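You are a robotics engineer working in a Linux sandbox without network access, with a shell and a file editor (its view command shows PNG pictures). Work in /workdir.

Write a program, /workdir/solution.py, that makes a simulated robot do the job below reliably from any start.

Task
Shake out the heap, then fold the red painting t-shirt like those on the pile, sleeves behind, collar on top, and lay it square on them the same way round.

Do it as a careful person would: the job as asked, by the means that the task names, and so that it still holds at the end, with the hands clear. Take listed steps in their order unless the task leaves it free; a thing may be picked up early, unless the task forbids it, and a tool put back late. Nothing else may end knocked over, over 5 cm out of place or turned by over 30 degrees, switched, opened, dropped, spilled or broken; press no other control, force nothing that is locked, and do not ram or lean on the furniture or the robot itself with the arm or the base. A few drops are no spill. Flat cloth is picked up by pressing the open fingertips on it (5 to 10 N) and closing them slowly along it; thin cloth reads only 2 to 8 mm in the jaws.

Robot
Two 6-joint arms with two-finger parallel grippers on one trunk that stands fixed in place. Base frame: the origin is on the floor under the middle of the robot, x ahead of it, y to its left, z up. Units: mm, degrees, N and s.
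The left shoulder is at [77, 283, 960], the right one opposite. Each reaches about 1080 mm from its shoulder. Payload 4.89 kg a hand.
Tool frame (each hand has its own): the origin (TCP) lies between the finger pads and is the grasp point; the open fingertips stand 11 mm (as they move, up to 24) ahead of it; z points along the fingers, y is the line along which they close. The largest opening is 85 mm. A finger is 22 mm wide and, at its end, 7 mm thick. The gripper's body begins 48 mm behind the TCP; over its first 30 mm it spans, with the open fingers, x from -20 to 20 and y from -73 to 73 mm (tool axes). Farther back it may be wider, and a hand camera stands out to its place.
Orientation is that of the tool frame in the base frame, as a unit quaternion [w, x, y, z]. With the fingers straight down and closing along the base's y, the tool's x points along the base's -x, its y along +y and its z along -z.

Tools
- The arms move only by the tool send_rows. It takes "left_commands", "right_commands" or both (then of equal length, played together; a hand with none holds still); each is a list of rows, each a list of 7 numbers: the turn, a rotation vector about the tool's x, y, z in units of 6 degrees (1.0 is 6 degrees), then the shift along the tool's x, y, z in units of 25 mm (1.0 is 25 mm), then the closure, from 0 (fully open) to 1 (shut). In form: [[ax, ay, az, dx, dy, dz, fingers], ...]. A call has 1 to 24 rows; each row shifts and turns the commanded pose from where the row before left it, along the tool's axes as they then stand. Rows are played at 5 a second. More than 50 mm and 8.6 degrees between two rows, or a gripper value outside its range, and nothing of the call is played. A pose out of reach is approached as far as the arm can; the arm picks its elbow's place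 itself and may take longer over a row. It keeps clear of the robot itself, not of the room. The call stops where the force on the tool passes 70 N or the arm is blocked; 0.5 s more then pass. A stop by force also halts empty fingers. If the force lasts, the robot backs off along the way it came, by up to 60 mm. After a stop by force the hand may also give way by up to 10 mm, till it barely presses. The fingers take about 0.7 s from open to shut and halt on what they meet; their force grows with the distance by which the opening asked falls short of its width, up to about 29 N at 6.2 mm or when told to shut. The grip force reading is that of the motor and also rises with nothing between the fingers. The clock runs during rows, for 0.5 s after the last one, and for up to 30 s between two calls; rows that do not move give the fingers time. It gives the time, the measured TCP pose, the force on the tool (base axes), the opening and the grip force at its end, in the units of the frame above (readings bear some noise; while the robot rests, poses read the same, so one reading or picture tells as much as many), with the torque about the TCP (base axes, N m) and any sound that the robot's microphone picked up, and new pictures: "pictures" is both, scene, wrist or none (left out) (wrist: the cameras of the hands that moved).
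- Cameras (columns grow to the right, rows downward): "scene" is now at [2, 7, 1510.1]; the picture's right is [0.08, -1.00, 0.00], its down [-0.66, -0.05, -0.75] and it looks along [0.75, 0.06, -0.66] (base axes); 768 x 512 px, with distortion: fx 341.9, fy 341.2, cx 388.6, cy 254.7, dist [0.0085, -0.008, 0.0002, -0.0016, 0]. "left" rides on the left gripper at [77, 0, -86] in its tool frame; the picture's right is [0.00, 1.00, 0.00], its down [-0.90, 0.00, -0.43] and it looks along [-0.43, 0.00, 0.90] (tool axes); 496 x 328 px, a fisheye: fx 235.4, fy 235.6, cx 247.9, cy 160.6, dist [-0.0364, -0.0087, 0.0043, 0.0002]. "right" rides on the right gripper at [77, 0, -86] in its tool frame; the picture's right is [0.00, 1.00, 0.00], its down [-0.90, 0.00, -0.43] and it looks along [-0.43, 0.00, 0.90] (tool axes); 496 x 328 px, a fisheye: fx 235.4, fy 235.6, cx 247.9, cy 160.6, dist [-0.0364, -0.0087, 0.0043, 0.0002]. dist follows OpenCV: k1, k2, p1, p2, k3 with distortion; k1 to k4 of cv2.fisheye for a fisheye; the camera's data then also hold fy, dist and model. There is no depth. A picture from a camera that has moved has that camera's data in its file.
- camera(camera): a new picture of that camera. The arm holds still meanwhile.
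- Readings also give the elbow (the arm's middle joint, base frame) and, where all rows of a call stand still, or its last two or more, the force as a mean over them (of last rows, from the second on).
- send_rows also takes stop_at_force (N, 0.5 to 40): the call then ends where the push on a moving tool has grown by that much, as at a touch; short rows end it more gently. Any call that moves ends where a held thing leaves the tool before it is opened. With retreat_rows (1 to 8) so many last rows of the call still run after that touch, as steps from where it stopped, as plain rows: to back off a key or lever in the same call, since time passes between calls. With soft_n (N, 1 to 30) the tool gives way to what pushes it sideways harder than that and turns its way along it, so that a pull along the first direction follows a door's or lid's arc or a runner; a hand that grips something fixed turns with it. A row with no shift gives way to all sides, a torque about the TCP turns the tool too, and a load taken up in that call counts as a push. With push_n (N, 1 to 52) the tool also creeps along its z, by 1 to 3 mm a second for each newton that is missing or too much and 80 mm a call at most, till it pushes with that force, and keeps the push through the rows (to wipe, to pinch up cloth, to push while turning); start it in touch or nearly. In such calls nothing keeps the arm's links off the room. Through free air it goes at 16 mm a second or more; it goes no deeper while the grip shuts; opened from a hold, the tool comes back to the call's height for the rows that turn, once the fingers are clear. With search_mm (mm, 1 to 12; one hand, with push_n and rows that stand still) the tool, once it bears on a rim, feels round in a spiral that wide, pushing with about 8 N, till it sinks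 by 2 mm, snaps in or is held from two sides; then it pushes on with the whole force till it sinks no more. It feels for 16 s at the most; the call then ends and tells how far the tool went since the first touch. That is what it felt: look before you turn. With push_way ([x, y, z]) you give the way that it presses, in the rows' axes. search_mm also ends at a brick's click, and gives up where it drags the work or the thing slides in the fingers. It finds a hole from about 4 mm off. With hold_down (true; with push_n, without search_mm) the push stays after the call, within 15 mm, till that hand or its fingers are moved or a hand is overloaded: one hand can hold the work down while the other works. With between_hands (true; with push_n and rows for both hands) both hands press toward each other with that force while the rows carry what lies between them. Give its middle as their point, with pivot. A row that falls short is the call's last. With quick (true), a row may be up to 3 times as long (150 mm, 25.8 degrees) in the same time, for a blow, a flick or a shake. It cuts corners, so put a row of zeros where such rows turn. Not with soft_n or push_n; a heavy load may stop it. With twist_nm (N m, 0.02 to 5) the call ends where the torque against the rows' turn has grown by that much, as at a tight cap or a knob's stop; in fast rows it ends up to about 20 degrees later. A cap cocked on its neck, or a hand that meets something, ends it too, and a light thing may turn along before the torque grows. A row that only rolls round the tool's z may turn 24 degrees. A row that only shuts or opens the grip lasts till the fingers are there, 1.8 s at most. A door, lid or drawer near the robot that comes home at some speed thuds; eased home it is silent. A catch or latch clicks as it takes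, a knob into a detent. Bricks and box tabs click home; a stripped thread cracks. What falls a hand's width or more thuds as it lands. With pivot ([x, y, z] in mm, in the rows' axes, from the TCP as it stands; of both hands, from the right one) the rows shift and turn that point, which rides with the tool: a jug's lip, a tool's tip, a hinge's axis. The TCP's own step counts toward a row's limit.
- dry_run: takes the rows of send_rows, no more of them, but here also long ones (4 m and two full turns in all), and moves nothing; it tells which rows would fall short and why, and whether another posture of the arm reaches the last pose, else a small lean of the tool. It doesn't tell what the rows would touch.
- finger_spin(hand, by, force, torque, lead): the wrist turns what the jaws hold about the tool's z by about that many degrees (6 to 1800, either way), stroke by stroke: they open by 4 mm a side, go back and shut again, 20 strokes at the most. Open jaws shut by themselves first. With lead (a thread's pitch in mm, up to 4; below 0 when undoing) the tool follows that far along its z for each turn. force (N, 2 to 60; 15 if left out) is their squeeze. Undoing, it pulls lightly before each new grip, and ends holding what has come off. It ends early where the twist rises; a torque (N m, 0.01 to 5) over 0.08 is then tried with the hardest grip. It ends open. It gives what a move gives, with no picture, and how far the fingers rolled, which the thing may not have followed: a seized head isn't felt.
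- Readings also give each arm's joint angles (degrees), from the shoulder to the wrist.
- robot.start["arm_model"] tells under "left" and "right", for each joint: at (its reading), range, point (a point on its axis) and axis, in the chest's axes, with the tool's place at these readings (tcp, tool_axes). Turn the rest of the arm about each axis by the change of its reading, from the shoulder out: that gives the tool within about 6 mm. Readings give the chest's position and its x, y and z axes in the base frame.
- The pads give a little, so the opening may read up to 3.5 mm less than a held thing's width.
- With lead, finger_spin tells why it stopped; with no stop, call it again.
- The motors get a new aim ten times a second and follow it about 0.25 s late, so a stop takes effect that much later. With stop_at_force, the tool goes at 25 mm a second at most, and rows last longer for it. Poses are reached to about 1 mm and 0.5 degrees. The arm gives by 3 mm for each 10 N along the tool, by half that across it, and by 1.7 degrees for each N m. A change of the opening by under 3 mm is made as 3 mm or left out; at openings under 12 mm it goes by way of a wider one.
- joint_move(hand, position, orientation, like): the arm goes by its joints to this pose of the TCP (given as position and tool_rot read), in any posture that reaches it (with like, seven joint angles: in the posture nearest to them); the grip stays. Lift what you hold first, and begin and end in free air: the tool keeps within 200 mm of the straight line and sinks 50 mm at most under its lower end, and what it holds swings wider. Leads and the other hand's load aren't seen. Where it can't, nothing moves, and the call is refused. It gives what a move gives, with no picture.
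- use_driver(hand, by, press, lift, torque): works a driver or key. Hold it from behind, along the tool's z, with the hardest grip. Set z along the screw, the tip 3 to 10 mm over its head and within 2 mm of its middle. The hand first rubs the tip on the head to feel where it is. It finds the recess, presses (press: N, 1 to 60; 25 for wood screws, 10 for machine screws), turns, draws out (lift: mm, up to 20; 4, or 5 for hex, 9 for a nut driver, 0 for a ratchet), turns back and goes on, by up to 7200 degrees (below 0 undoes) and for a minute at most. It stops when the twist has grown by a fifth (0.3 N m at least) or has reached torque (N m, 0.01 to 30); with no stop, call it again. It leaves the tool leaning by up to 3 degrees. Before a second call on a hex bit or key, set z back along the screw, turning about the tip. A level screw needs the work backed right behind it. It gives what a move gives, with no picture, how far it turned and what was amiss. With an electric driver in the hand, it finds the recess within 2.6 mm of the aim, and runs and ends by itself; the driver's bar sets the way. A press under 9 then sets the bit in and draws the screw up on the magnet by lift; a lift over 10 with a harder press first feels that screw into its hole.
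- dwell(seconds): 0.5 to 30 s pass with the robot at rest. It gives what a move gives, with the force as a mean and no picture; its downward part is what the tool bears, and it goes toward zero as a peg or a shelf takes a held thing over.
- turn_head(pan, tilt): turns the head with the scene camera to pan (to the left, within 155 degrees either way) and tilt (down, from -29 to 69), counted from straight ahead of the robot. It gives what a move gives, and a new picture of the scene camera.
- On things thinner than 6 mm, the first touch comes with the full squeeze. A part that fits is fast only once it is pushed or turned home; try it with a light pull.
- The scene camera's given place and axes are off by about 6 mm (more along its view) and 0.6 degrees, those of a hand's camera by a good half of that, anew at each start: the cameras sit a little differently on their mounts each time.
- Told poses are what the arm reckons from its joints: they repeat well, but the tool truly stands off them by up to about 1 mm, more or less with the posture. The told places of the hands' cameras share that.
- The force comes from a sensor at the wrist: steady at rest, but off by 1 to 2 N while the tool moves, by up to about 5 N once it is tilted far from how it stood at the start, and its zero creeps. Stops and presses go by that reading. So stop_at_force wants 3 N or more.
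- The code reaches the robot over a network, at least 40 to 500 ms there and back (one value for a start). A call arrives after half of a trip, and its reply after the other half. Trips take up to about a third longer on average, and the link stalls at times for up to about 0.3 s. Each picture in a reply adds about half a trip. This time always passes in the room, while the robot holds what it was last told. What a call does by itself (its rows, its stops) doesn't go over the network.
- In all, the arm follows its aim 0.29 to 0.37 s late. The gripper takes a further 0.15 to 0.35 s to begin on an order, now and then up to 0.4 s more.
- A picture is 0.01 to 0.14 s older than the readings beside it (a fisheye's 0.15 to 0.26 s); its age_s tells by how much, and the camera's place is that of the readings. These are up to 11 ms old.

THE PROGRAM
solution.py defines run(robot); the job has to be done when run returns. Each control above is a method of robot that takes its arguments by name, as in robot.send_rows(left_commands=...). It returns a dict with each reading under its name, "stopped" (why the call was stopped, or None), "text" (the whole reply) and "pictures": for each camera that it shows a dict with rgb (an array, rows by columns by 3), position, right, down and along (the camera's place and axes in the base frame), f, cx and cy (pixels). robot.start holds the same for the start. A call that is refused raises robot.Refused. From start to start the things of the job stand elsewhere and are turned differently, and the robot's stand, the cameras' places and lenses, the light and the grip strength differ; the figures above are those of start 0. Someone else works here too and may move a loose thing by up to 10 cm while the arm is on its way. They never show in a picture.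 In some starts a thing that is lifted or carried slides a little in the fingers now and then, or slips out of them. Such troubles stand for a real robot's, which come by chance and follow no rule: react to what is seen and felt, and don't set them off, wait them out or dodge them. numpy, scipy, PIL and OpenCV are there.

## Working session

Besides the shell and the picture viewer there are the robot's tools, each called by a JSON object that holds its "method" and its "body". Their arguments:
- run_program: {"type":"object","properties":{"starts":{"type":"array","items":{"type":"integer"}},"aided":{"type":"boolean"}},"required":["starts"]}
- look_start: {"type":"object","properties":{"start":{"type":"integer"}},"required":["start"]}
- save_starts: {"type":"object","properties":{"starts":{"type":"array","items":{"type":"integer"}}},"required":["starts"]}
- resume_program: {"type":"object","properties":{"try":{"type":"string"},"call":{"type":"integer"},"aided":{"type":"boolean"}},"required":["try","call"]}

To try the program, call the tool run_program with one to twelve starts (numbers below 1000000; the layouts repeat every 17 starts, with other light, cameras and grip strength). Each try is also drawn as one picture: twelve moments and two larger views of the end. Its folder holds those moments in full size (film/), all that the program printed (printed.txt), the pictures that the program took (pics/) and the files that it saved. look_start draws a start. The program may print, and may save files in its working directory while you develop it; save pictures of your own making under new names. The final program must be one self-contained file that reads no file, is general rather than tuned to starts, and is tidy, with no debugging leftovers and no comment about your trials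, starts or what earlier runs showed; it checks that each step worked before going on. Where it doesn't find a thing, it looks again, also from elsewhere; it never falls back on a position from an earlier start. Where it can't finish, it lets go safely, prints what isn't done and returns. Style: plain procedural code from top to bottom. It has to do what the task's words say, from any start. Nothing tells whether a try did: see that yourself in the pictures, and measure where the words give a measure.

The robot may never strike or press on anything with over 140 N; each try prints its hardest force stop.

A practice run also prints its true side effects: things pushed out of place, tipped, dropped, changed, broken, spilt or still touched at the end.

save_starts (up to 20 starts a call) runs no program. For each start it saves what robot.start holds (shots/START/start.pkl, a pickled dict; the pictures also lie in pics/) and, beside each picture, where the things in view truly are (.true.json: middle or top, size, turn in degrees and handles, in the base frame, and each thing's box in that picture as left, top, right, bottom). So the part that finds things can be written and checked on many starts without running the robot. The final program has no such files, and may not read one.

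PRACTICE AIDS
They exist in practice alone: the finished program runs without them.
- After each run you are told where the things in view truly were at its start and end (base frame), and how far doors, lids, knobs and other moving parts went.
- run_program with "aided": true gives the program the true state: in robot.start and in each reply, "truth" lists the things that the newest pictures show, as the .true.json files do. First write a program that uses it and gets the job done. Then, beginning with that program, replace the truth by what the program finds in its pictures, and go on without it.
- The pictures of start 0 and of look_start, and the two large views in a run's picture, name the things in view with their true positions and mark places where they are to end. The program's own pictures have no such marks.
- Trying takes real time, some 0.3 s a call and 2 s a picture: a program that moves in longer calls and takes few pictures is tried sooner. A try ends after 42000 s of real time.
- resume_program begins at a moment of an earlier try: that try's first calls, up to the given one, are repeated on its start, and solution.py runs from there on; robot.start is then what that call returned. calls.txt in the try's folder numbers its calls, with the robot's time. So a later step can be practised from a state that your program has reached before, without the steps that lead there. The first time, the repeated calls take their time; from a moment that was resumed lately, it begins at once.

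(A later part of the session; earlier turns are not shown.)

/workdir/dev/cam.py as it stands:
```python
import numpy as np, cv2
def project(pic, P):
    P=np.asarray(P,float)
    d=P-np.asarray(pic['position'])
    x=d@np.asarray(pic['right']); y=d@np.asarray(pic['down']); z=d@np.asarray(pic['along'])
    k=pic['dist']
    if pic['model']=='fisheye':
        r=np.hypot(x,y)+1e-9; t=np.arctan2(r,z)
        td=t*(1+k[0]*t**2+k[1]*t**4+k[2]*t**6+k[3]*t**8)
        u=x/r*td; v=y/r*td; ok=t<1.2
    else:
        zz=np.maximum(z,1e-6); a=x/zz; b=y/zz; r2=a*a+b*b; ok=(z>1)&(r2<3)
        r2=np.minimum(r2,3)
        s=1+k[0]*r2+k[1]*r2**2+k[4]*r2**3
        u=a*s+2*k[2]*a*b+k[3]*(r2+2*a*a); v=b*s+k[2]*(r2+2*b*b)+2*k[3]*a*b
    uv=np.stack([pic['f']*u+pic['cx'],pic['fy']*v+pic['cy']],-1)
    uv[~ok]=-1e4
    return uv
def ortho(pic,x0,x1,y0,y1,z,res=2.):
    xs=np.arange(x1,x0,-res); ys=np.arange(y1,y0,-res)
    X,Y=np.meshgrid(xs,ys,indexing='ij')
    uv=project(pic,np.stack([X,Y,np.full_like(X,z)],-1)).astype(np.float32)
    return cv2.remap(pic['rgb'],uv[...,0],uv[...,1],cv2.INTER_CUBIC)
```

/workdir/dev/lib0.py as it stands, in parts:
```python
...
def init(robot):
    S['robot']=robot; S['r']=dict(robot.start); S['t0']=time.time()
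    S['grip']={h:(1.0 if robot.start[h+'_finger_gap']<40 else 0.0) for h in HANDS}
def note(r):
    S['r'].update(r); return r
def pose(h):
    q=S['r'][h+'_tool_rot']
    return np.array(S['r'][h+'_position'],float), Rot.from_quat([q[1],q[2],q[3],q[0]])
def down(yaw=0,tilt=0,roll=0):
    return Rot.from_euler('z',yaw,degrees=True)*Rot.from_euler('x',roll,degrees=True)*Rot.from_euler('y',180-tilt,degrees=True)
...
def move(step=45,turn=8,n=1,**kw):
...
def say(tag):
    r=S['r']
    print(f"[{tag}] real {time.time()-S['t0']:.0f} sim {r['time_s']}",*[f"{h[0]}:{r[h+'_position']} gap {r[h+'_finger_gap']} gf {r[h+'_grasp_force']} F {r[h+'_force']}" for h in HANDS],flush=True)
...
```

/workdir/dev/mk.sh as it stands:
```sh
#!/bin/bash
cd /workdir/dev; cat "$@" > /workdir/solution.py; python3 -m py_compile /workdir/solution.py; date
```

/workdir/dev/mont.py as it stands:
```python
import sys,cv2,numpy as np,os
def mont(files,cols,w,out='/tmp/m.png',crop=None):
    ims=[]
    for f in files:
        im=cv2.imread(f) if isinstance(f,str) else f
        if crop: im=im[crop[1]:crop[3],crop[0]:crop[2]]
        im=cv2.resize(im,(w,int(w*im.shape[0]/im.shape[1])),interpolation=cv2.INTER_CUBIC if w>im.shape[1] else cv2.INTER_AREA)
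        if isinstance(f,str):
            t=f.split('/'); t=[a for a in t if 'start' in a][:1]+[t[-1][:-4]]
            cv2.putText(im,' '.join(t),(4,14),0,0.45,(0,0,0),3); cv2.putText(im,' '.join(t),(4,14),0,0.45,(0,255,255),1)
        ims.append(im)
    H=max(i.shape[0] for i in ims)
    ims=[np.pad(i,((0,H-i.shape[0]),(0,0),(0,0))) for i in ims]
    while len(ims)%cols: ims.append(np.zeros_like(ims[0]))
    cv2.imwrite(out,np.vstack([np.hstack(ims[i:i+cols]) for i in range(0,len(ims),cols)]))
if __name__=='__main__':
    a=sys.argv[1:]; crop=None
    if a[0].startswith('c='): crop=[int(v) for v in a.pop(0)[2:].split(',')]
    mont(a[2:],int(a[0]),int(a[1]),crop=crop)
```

View /tmp/m.png

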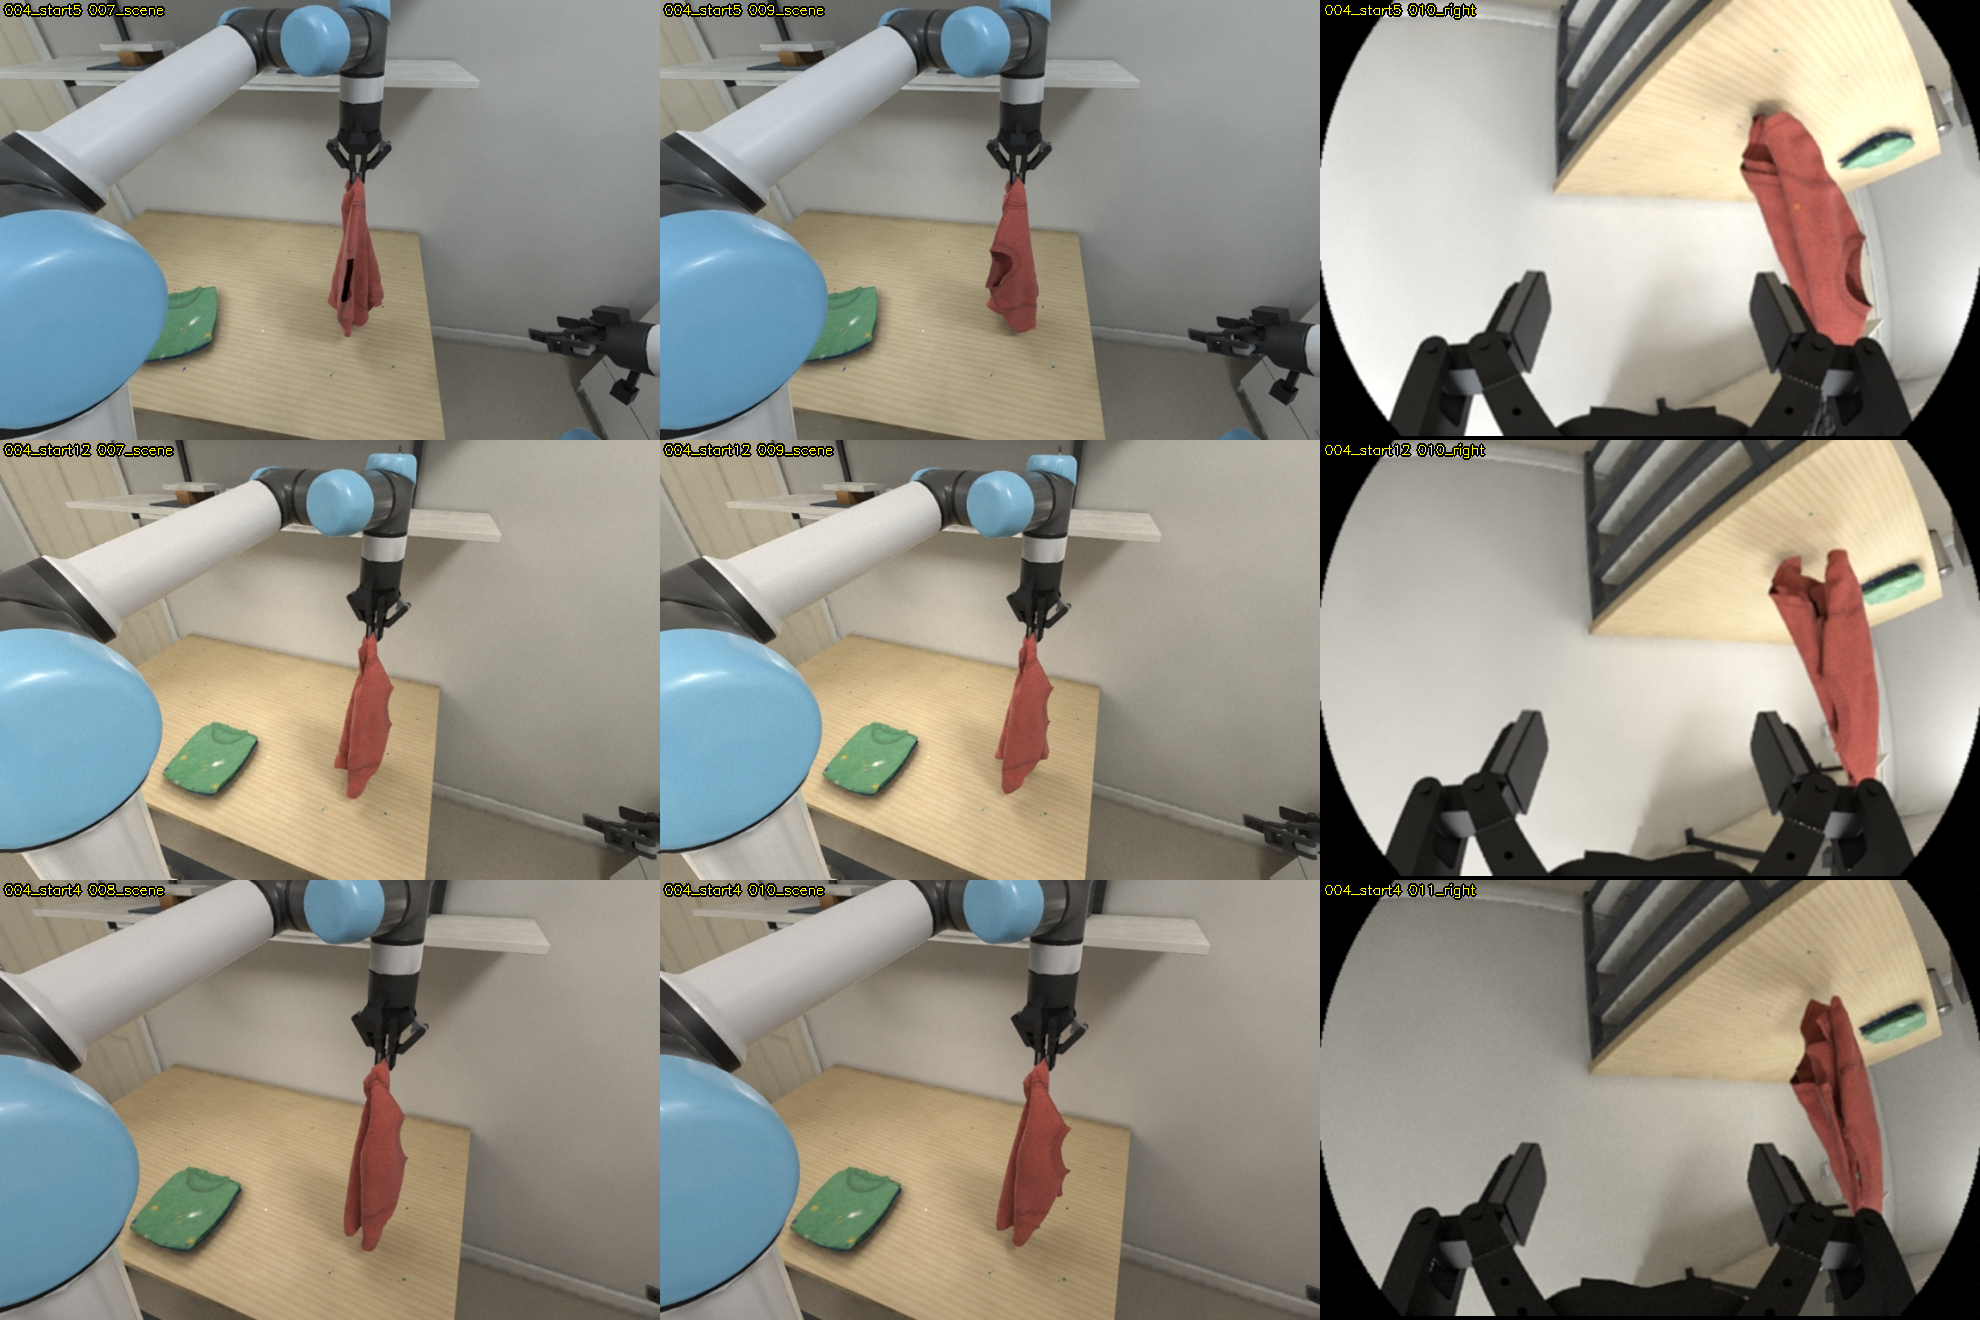

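```bash
cd /workdir/dev && cat > kin.py <<'EOF'
import numpy as np
from scipy.spatial.transform import Rotation as Rot
SIDE={'left':1,'right':-1}
def joints(h,p,R):
    s=SIDE[h]; M=R.as_matrix(); xt,zt=M[:,0],M[:,2]
    P=np.asarray(p,float)-242*zt-[60,420*s,960]
    rho=np.hypot(P[0],P[1])
    if rho<140: return None
    psi=np.arctan2(P[1],P[0])+s*np.arcsin(134/rho)
    e=np.array([np.cos(psi),np.sin(psi),0]); n=np.array([-e[1],e[0],0])
    a5=np.cross(zt,n); a5/=np.linalg.norm(a5)+1e-9
    Q=P-100*a5; r,z=Q@e,Q[2]; d=np.hypot(r,z)
    c=(d*d-425**2-392**2)/(2*425*392)
    if abs(c)>1: return None
    j3=np.arccos(c); j2=np.arctan2(r,z)-np.arctan2(392*np.sin(j3),425+392*c)
    ph=np.arctan2(a5@e,a5[2])
    if ph<-np.pi/2: ph+=2*np.pi
    j4=j2+j3+np.pi/2-ph
    j5=np.arccos(np.clip(-s*zt@n,-1,1))
    j6=s*np.arctan2(np.cross(a5,-xt)@-zt,a5@-xt)
    return np.degrees([-s*psi,j2,j3,j4,j5,j6]), Q[2]+960
EOF
cat > t_kin.py <<'EOF'
from kin import *
import pickle
np.set_printoptions(precision=1,suppress=True)
def q(w): return Rot.from_quat([w[1],w[2],w[3],w[0]])
print(joints('left',[716.7,-9.7,767.7],q([0.003,-0.077,0.997,-0.002])),[23.3,52.9,69.0,122.3,89.9,32.1])
print(joints('left',[631.3,17.7,767.3],q([0.001,0.255,0.967,0.004])),[24.3,43.4,88.0,131.5,90.5,-5.2])
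print(joints('right',[456.8,-581.7,1083.7],q([0.0,-0.001,1.0,-0.002])),[-40.4,-11.2,108.7,97.7,90.1,-40.5])
EOF
python3 t_kin.py
cat > t_tab.py <<'EOF'
import pickle,cv2,numpy as np,sys,glob
from cam import *
def chroma(rgb):
    f=cv2.GaussianBlur(rgb.astype(np.float32),(0,0),1.0)+4
    l=np.log(f); return l[...,0]-l[...,1], l[...,1]-l[...,2], l[...,1]
ims=[]
for s in range(17):
    d=pickle.load(open(f'../shots/{s}/start.pkl','rb'))
    for c in ['scene','left']:
        a,b,l=chroma(d['pictures'][c]['rgb'])
        im=np.stack([a*300+64,b*300+64,l*0+64],-1).clip(0,255).astype(np.uint8)
        ims.append(cv2.resize(im,(330,220))[:,:,::-1])
import mont; mont.mont(ims,6,330)
EOF
python3 t_tab.py
```

```text
(array([ 23.4,  52.9,  69.1, 122.4,  90. ,  32.2]), np.float64(1008.9764304938477)) [23.3, 52.9, 69.0, 122.3, 89.9, 32.1]
(array([ 24.3,  43.4,  88. , 131.5,  90.5,  -5.3]), np.float64(1009.2264071752478)) [24.3, 43.4, 88.0, 131.5, 90.5, -5.2]
(array([-40.3, -11.1, 108.7,  97.7,  90.2, -40.4]), np.float64(1325.4390883662354)) [-40.4, -11.2, 108.7, 97.7, 90.1, -40.5]
```

View /tmp/m.png

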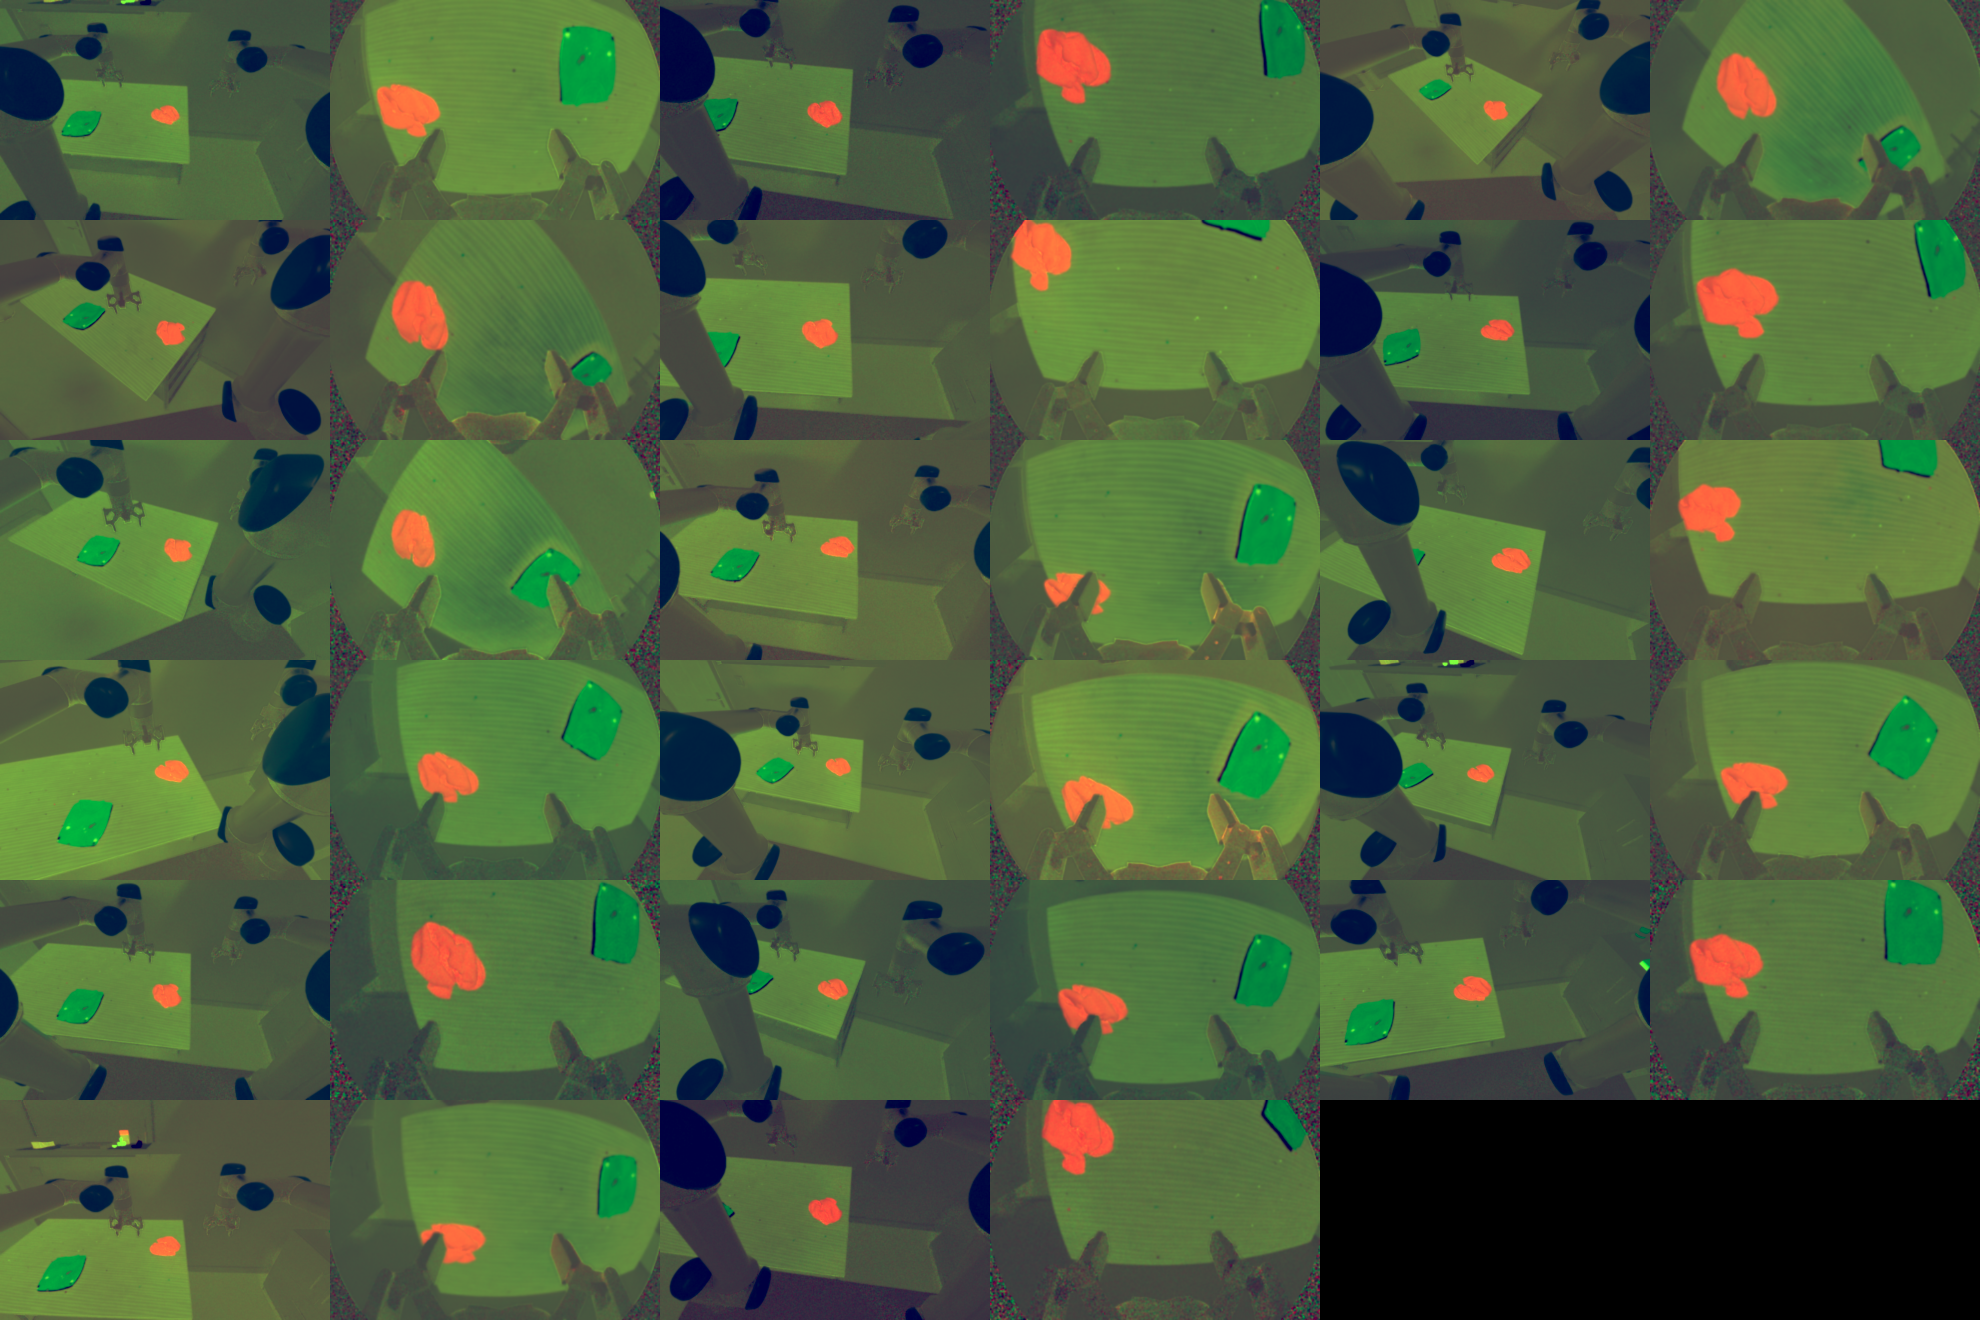

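```bash
cd /workdir/dev && cat > vis.py <<'EOF'
def tints(rgb):
    l=np.log(cv2.GaussianBlur(rgb.astype(np.float32),(0,0),0.7)+6)
    return l[...,0]-l[...,1], l[...,1]-l[...,2], l[...,1]
def largest(mask):
    n,lab,st,_=cv2.connectedComponentsWithStats(mask.astype(np.uint8),connectivity=8)
    if n<2: return np.zeros(mask.shape,bool)
    return lab==1+np.argmax(st[1:,4])
def red_mask(rgb):
    a,b,l=tints(rgb)
    m=(a>0.45)&(a-b>0.3)&(rgb[...,0]>25)
    return cv2.morphologyEx(m.astype(np.uint8),cv2.MORPH_OPEN,np.ones((2,2),np.uint8),anchor=(0,0))>0 if 0 else m
def rays(pic,uv):
    uv=np.asarray(uv,float).reshape(-1,1,2)
    K=np.array([[pic['f'],0,pic['cx']],[0,pic['fy'],pic['cy']],[0,0,1]]); k=np.asarray(pic['dist'],float)
    xy=(cv2.fisheye.undistortPoints(uv,K,k[:4]) if pic['model']=='fisheye' else cv2.undistortPoints(uv,K,k)).reshape(-1,2)
    d=xy[:,:1]*pic['right']+xy[:,1:]*pic['down']+pic['along']
    return d/np.linalg.norm(d,axis=1,keepdims=True)
def on_level(pic,uv,z):
    d=rays(pic,uv); o=np.asarray(pic['position'])
    return o+d*((z-o[2])/d[:,2:])
def find_table(pic,z=738):
    red=largest(red_mask(pic['rgb'])).astype(np.uint8)
    a,b,l=tints(cv2.GaussianBlur(pic['rgb'],(0,0),1.2))
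    ring=(cv2.dilate(red,np.ones((61,61),np.uint8))>0)&(cv2.dilate(red,np.ones((21,21),np.uint8))==0)
    ring&=b>=np.percentile(b[ring],50)
    a0,b0,l0=np.median(a[ring]),np.median(b[ring]),np.median(l[ring])
    m=(abs(a-a0)<0.07)&(b>b0-0.11)&(b<b0+0.15)&(l>l0-0.6)
    m=largest(cv2.morphologyEx(m.astype(np.uint8),cv2.MORPH_OPEN,np.ones((5,5),np.uint8)))
    c=max(cv2.findContours(m.astype(np.uint8),cv2.RETR_EXTERNAL,cv2.CHAIN_APPROX_NONE)[0],key=len)[:,0]
    P=on_level(pic,c,z)[:,:2]
    best=None
    for yaw in np.arange(-70,20,0.25):
        u=np.array([np.cos(np.radians(yaw)),np.sin(np.radians(yaw))]); v=np.array([-u[1],u[0]])
        U,V=P@u,P@v
        u0,u1,v0=np.percentile(U,1),np.percentile(U,99),np.percentile(V,1)
        sc=np.sum(abs(U-u0)<8)+np.sum(abs(U-u1)<8)+np.sum(abs(V-v0)<8)
        if best is None or sc>best[0]: best=(sc,yaw,u*np.median(U[abs(U-u0)<12])+v*np.median(V[abs(V-v0)<12]),u1-u0)
    return best[1:],m
EOF
cat > t_tab.py <<'EOF'
import pickle,cv2,numpy as np,sys,glob
from cam import *
exec(open('vis.py').read())
ims=[]
for s in range(17):
    d=pickle.load(open(f'../shots/{s}/start.pkl','rb'))
    pic=d['pictures']['scene']
    (yaw,o,dep),m=find_table(pic)
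    print(s,yaw,o.round(),round(dep))
    im=pic['rgb'].copy(); im[m]=im[m]//2+[0,0,120]
    ims.append(im[:,:,::-1])
import mont; mont.mont(ims,6,300)
EOF
python3 t_tab.py
```

```text
0 -1.25 [419. -81.] 816
1 -1.0 [275. -34.] 819
2 -46.25 [ 31. 162.] 1065
3 -45.25 [-76. 250.] 1168
4 -0.75 [182. -91.] 868
5 1.0 [ 188. -199.] 883
6 -45.0 [ 110. -103.] 876
7 -0.5 [336. -88.] 837
8 0.5 [186. -57.] 833
9 -0.25 [ 179. -413.] 872
10 -0.5 [382. -91.] 849
11 0.75 [328. 101.] 817
12 -1.25 [170. -86.] 853
13 -0.25 [473. 172.] 837
14 0.25 [ 244. -143.] 807
15 0.25 [ 331. -111.] 816
16 0.0 [205. -45.] 821
```

View /tmp/m.png

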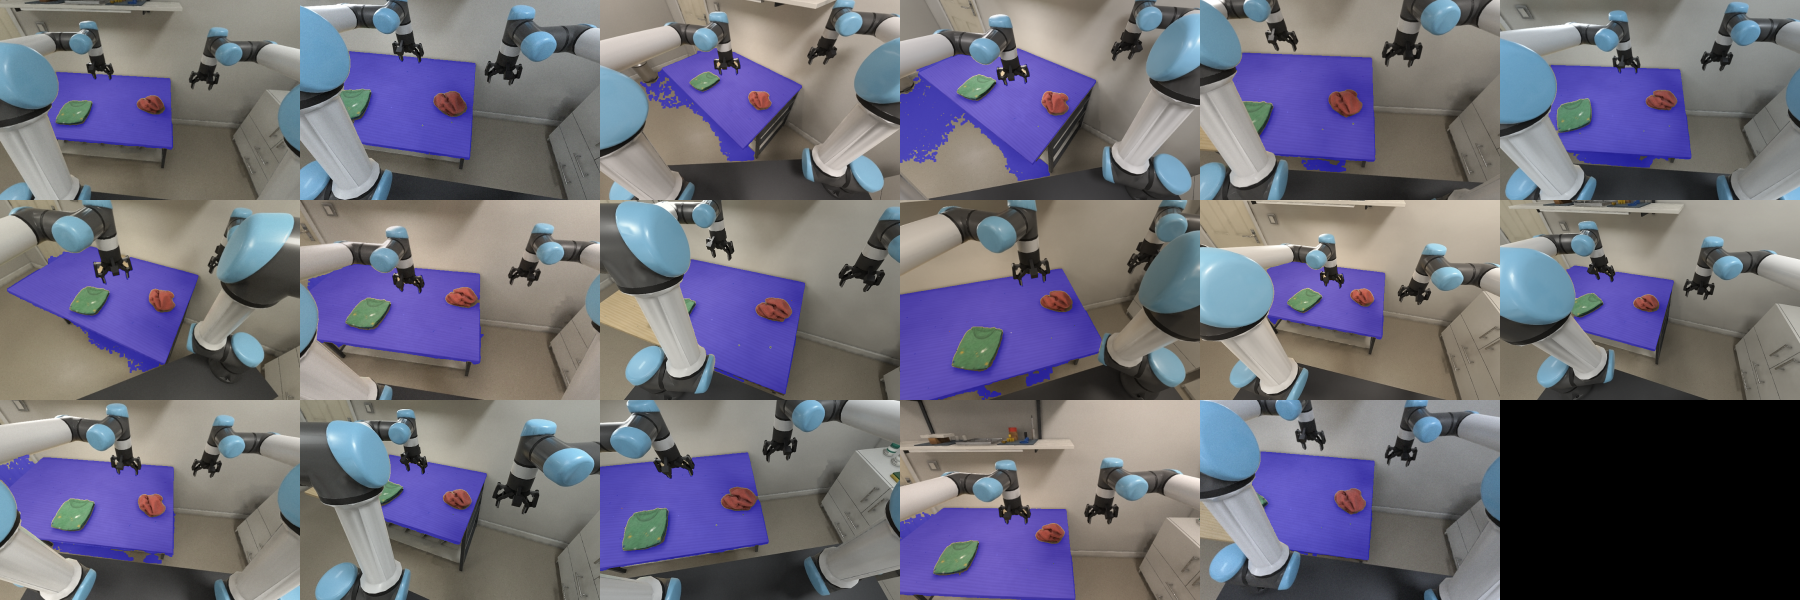

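```bash
cd /workdir/dev && python3 - <<'EOF'
s=open('vis.py').read()
s=s.replace("""    m=largest(cv2.morphologyEx(m.astype(np.uint8),cv2.MORPH_OPEN,np.ones((5,5),np.uint8)))
""","""    m&=np.hypot(*np.gradient(cv2.GaussianBlur(l,(0,0),1.0)))<0.016
    m=largest(cv2.morphologyEx(m.astype(np.uint8),cv2.MORPH_OPEN,np.ones((5,5),np.uint8)))
    m=cv2.dilate(m.astype(np.uint8),np.ones((7,7),np.uint8))>0
""")
open('vis.py','w').write(s)
EOF
python3 t_tab.py
```

```text
0 -0.75 [440. -80.] 805
1 -1.0 [286. -31.] 785
2 -45.75 [261.  39.] 803
3 -45.25 [248.  43.] 774
4 -0.75 [247. -90.] 782
5 1.0 [ 255. -205.] 798
6 -45.0 [ 177. -168.] 762
7 -0.5 [350. -80.] 795
8 0.0 [200. -50.] 799
9 -0.25 [ 242. -420.] 792
10 -0.5 [437. -88.] 776
11 0.0 [337. 108.] 792
12 -0.5 [240. -82.] 809
13 0.0 [493. 173.] 794
14 0.25 [ 254. -141.] 770
15 -0.25 [ 339. -105.] 778
16 0.0 [213. -40.] 783
```

```bash
cd /workdir/dev && cat > e2b.py <<'EOF'
import os
def run(robot):
    init(robot)
    print(os.getcwd(),time.time())
    p,R=pose('left')
    move(left=(p+[-100,430,80],down(0),0.0),pictures='wrist'); say('a')
    move(left=([330,300,880],down(90,45),0.0),pictures='wrist'); say('a')
    for i in range(3):
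        note(robot.dwell(seconds=10)); say('dwell')
    print(time.time())
EOF
./mk.sh lib0.py e2b.py
```

```text
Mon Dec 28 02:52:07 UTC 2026
```

{"method": "resume_program", "body": {"try": "004_start14", "call": 1}}

```text
start 14: the program ran to its end; ended at 43 s after 5 calls; force stops 0; side effects: none; picture: runs/005_start14/film.png
truly, at the start (base frame, mm): red painting t-shirt middle [534.0, -17.0, 775.0], its own corners (two of the hem, then the upper outer ends) [[478.0, -50.0, 741.0], [521.0, 4.0, 741.0], [640.0, -12.0, 741.0], [563.0, -52.0, 741.0]], the middle of its top edge [552.0, -37.0, 816.0], 17% lying open; folded painting t-shirt middle [421.0, 513.0, 771.0], turned -85.0 degrees; folded painting t-shirt middle [433.0, 521.0, 750.0], turned -87.0 degrees
truly, at the end (base frame, mm): red painting t-shirt middle [534.0, -17.0, 775.0], its own corners (two of the hem, then the upper outer ends) [[478.0, -50.0, 741.0], [521.0, 4.0, 741.0], [640.0, -12.0, 741.0], [563.0, -52.0, 741.0]], the middle of its top edge [552.0, -37.0, 816.0], 17% lying open; folded painting t-shirt middle [421.0, 513.0, 771.0], turned -85.0 degrees; folded painting t-shirt middle [433.0, 521.0, 750.0], turned -87.0 degrees
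/workdir/runs/005_start14 1798426373.0419478
[a] real 8 sim 7.1 l:[523.8, 417.0, 1010.0] gap 85.1 gf 0.0 F [0.2, 0.0, 0.0] r:[449.8, -419.0, 1050.4] gap 85.1 gf 0.1 F [-0.3, 0.5, -0.3]
[a] real 15 sim 10.6 l:[330.2, 300.6, 879.3] gap 85.1 gf 0.0 F [0.0, -0.2, 0.7] r:[449.9, -419.0, 1050.4] gap 85.1 gf 0.0 F [-0.2, 0.5, -0.5]
[dwell] real 30 sim 21.5 l:[330.1, 300.9, 879.4] gap 85.1 gf 0.0 F [-0.2, -0.4, 0.5] r:[449.8, -419.1, 1050.4] gap 85.1 gf 0.0 F [-0.1, 0.4, -0.5]
[dwell] real 47 sim 32.2 l:[330.1, 300.9, 879.4] gap 85.1 gf 0.1 F [-0.2, -0.5, 0.6] r:[449.8, -419.1, 1050.4] gap 85.1 gf 0.0 F [-0.1, 0.2, -0.4]
[dwell] real 65 sim 42.9 l:[330.1, 300.9, 879.4] gap 85.1 gf 0.1 F [-0.2, -0.6, 0.5] r:[449.8, -419.1, 1050.4] gap 85.1 gf 0.1 F [-0.1, 0.3, -0.4]
1798426437.722194
```

{"method": "resume_program", "body": {"try": "004_start4", "call": 1}}

```text
start 4: the program ran to its end; ended at 44 s after 5 calls; force stops 0; side effects: none; picture: runs/006_start4/film.png
truly, at the start (base frame, mm): red painting t-shirt middle [557.0, 77.0, 775.0], its own corners (two of the hem, then the upper outer ends) [[492.0, 71.0, 741.0], [555.0, 101.0, 741.0], [655.0, 34.0, 741.0], [568.0, 32.0, 741.0]], the middle of its top edge [566.0, 51.0, 816.0], 17% lying open; folded painting t-shirt middle [414.0, 597.0, 771.0], turned -88.0 degrees; folded painting t-shirt middle [423.0, 603.0, 750.0], turned -90.0 degrees
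truly, at the end (base frame, mm): red painting t-shirt middle [557.0, 77.0, 775.0], its own corners (two of the hem, then the upper outer ends) [[492.0, 71.0, 741.0], [555.0, 101.0, 741.0], [655.0, 34.0, 741.0], [568.0, 32.0, 741.0]], the middle of its top edge [566.0, 51.0, 816.0], 17% lying open; folded painting t-shirt middle [414.0, 597.0, 771.0], turned -88.0 degrees; folded painting t-shirt middle [423.0, 603.0, 750.0], turned -90.0 degrees
/workdir/runs/006_start4 1798426510.458303
[a] real 9 sim 7.8 l:[535.0, 471.0, 1011.4] gap 85.2 gf 0.1 F [0.3, 0.0, 0.4] r:[451.0, -419.5, 1050.4] gap 85.2 gf 0.0 F [0.5, -0.1, -0.4]
[a] real 18 sim 11.6 l:[330.8, 299.8, 881.1] gap 85.2 gf 0.1 F [2.5, -2.8, -0.7] r:[451.1, -419.7, 1050.4] gap 85.2 gf 0.1 F [0.2, -0.1, -0.4]
[dwell] real 39 sim 22.5 l:[330.7, 299.7, 881.3] gap 85.2 gf 0.0 F [2.5, -2.7, -0.4] r:[451.0, -419.5, 1050.4] gap 85.2 gf 0.0 F [0.0, -0.3, -0.2]
[dwell] real 59 sim 33.3 l:[330.7, 299.7, 881.3] gap 85.2 gf 0.1 F [2.4, -2.8, -0.7] r:[451.0, -419.5, 1050.4] gap 85.2 gf 0.2 F [-0.1, -0.3, -0.9]
[dwell] real 81 sim 44.1 l:[330.7, 299.7, 881.3] gap 85.2 gf 0.0 F [2.8, -2.9, -0.4] r:[451.0, -419.4, 1050.4] gap 85.2 gf 0.0 F [-0.1, -0.5, -0.2]
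1798426590.9772842
```

```bash
cd /workdir/runs; python3 /workdir/dev/mont.py 2 800 $(ls 005_start14/pics/*left.png | tail -2) $(ls 006_start4/pics/*left.png | tail -2)
```

```text
(no output)
```

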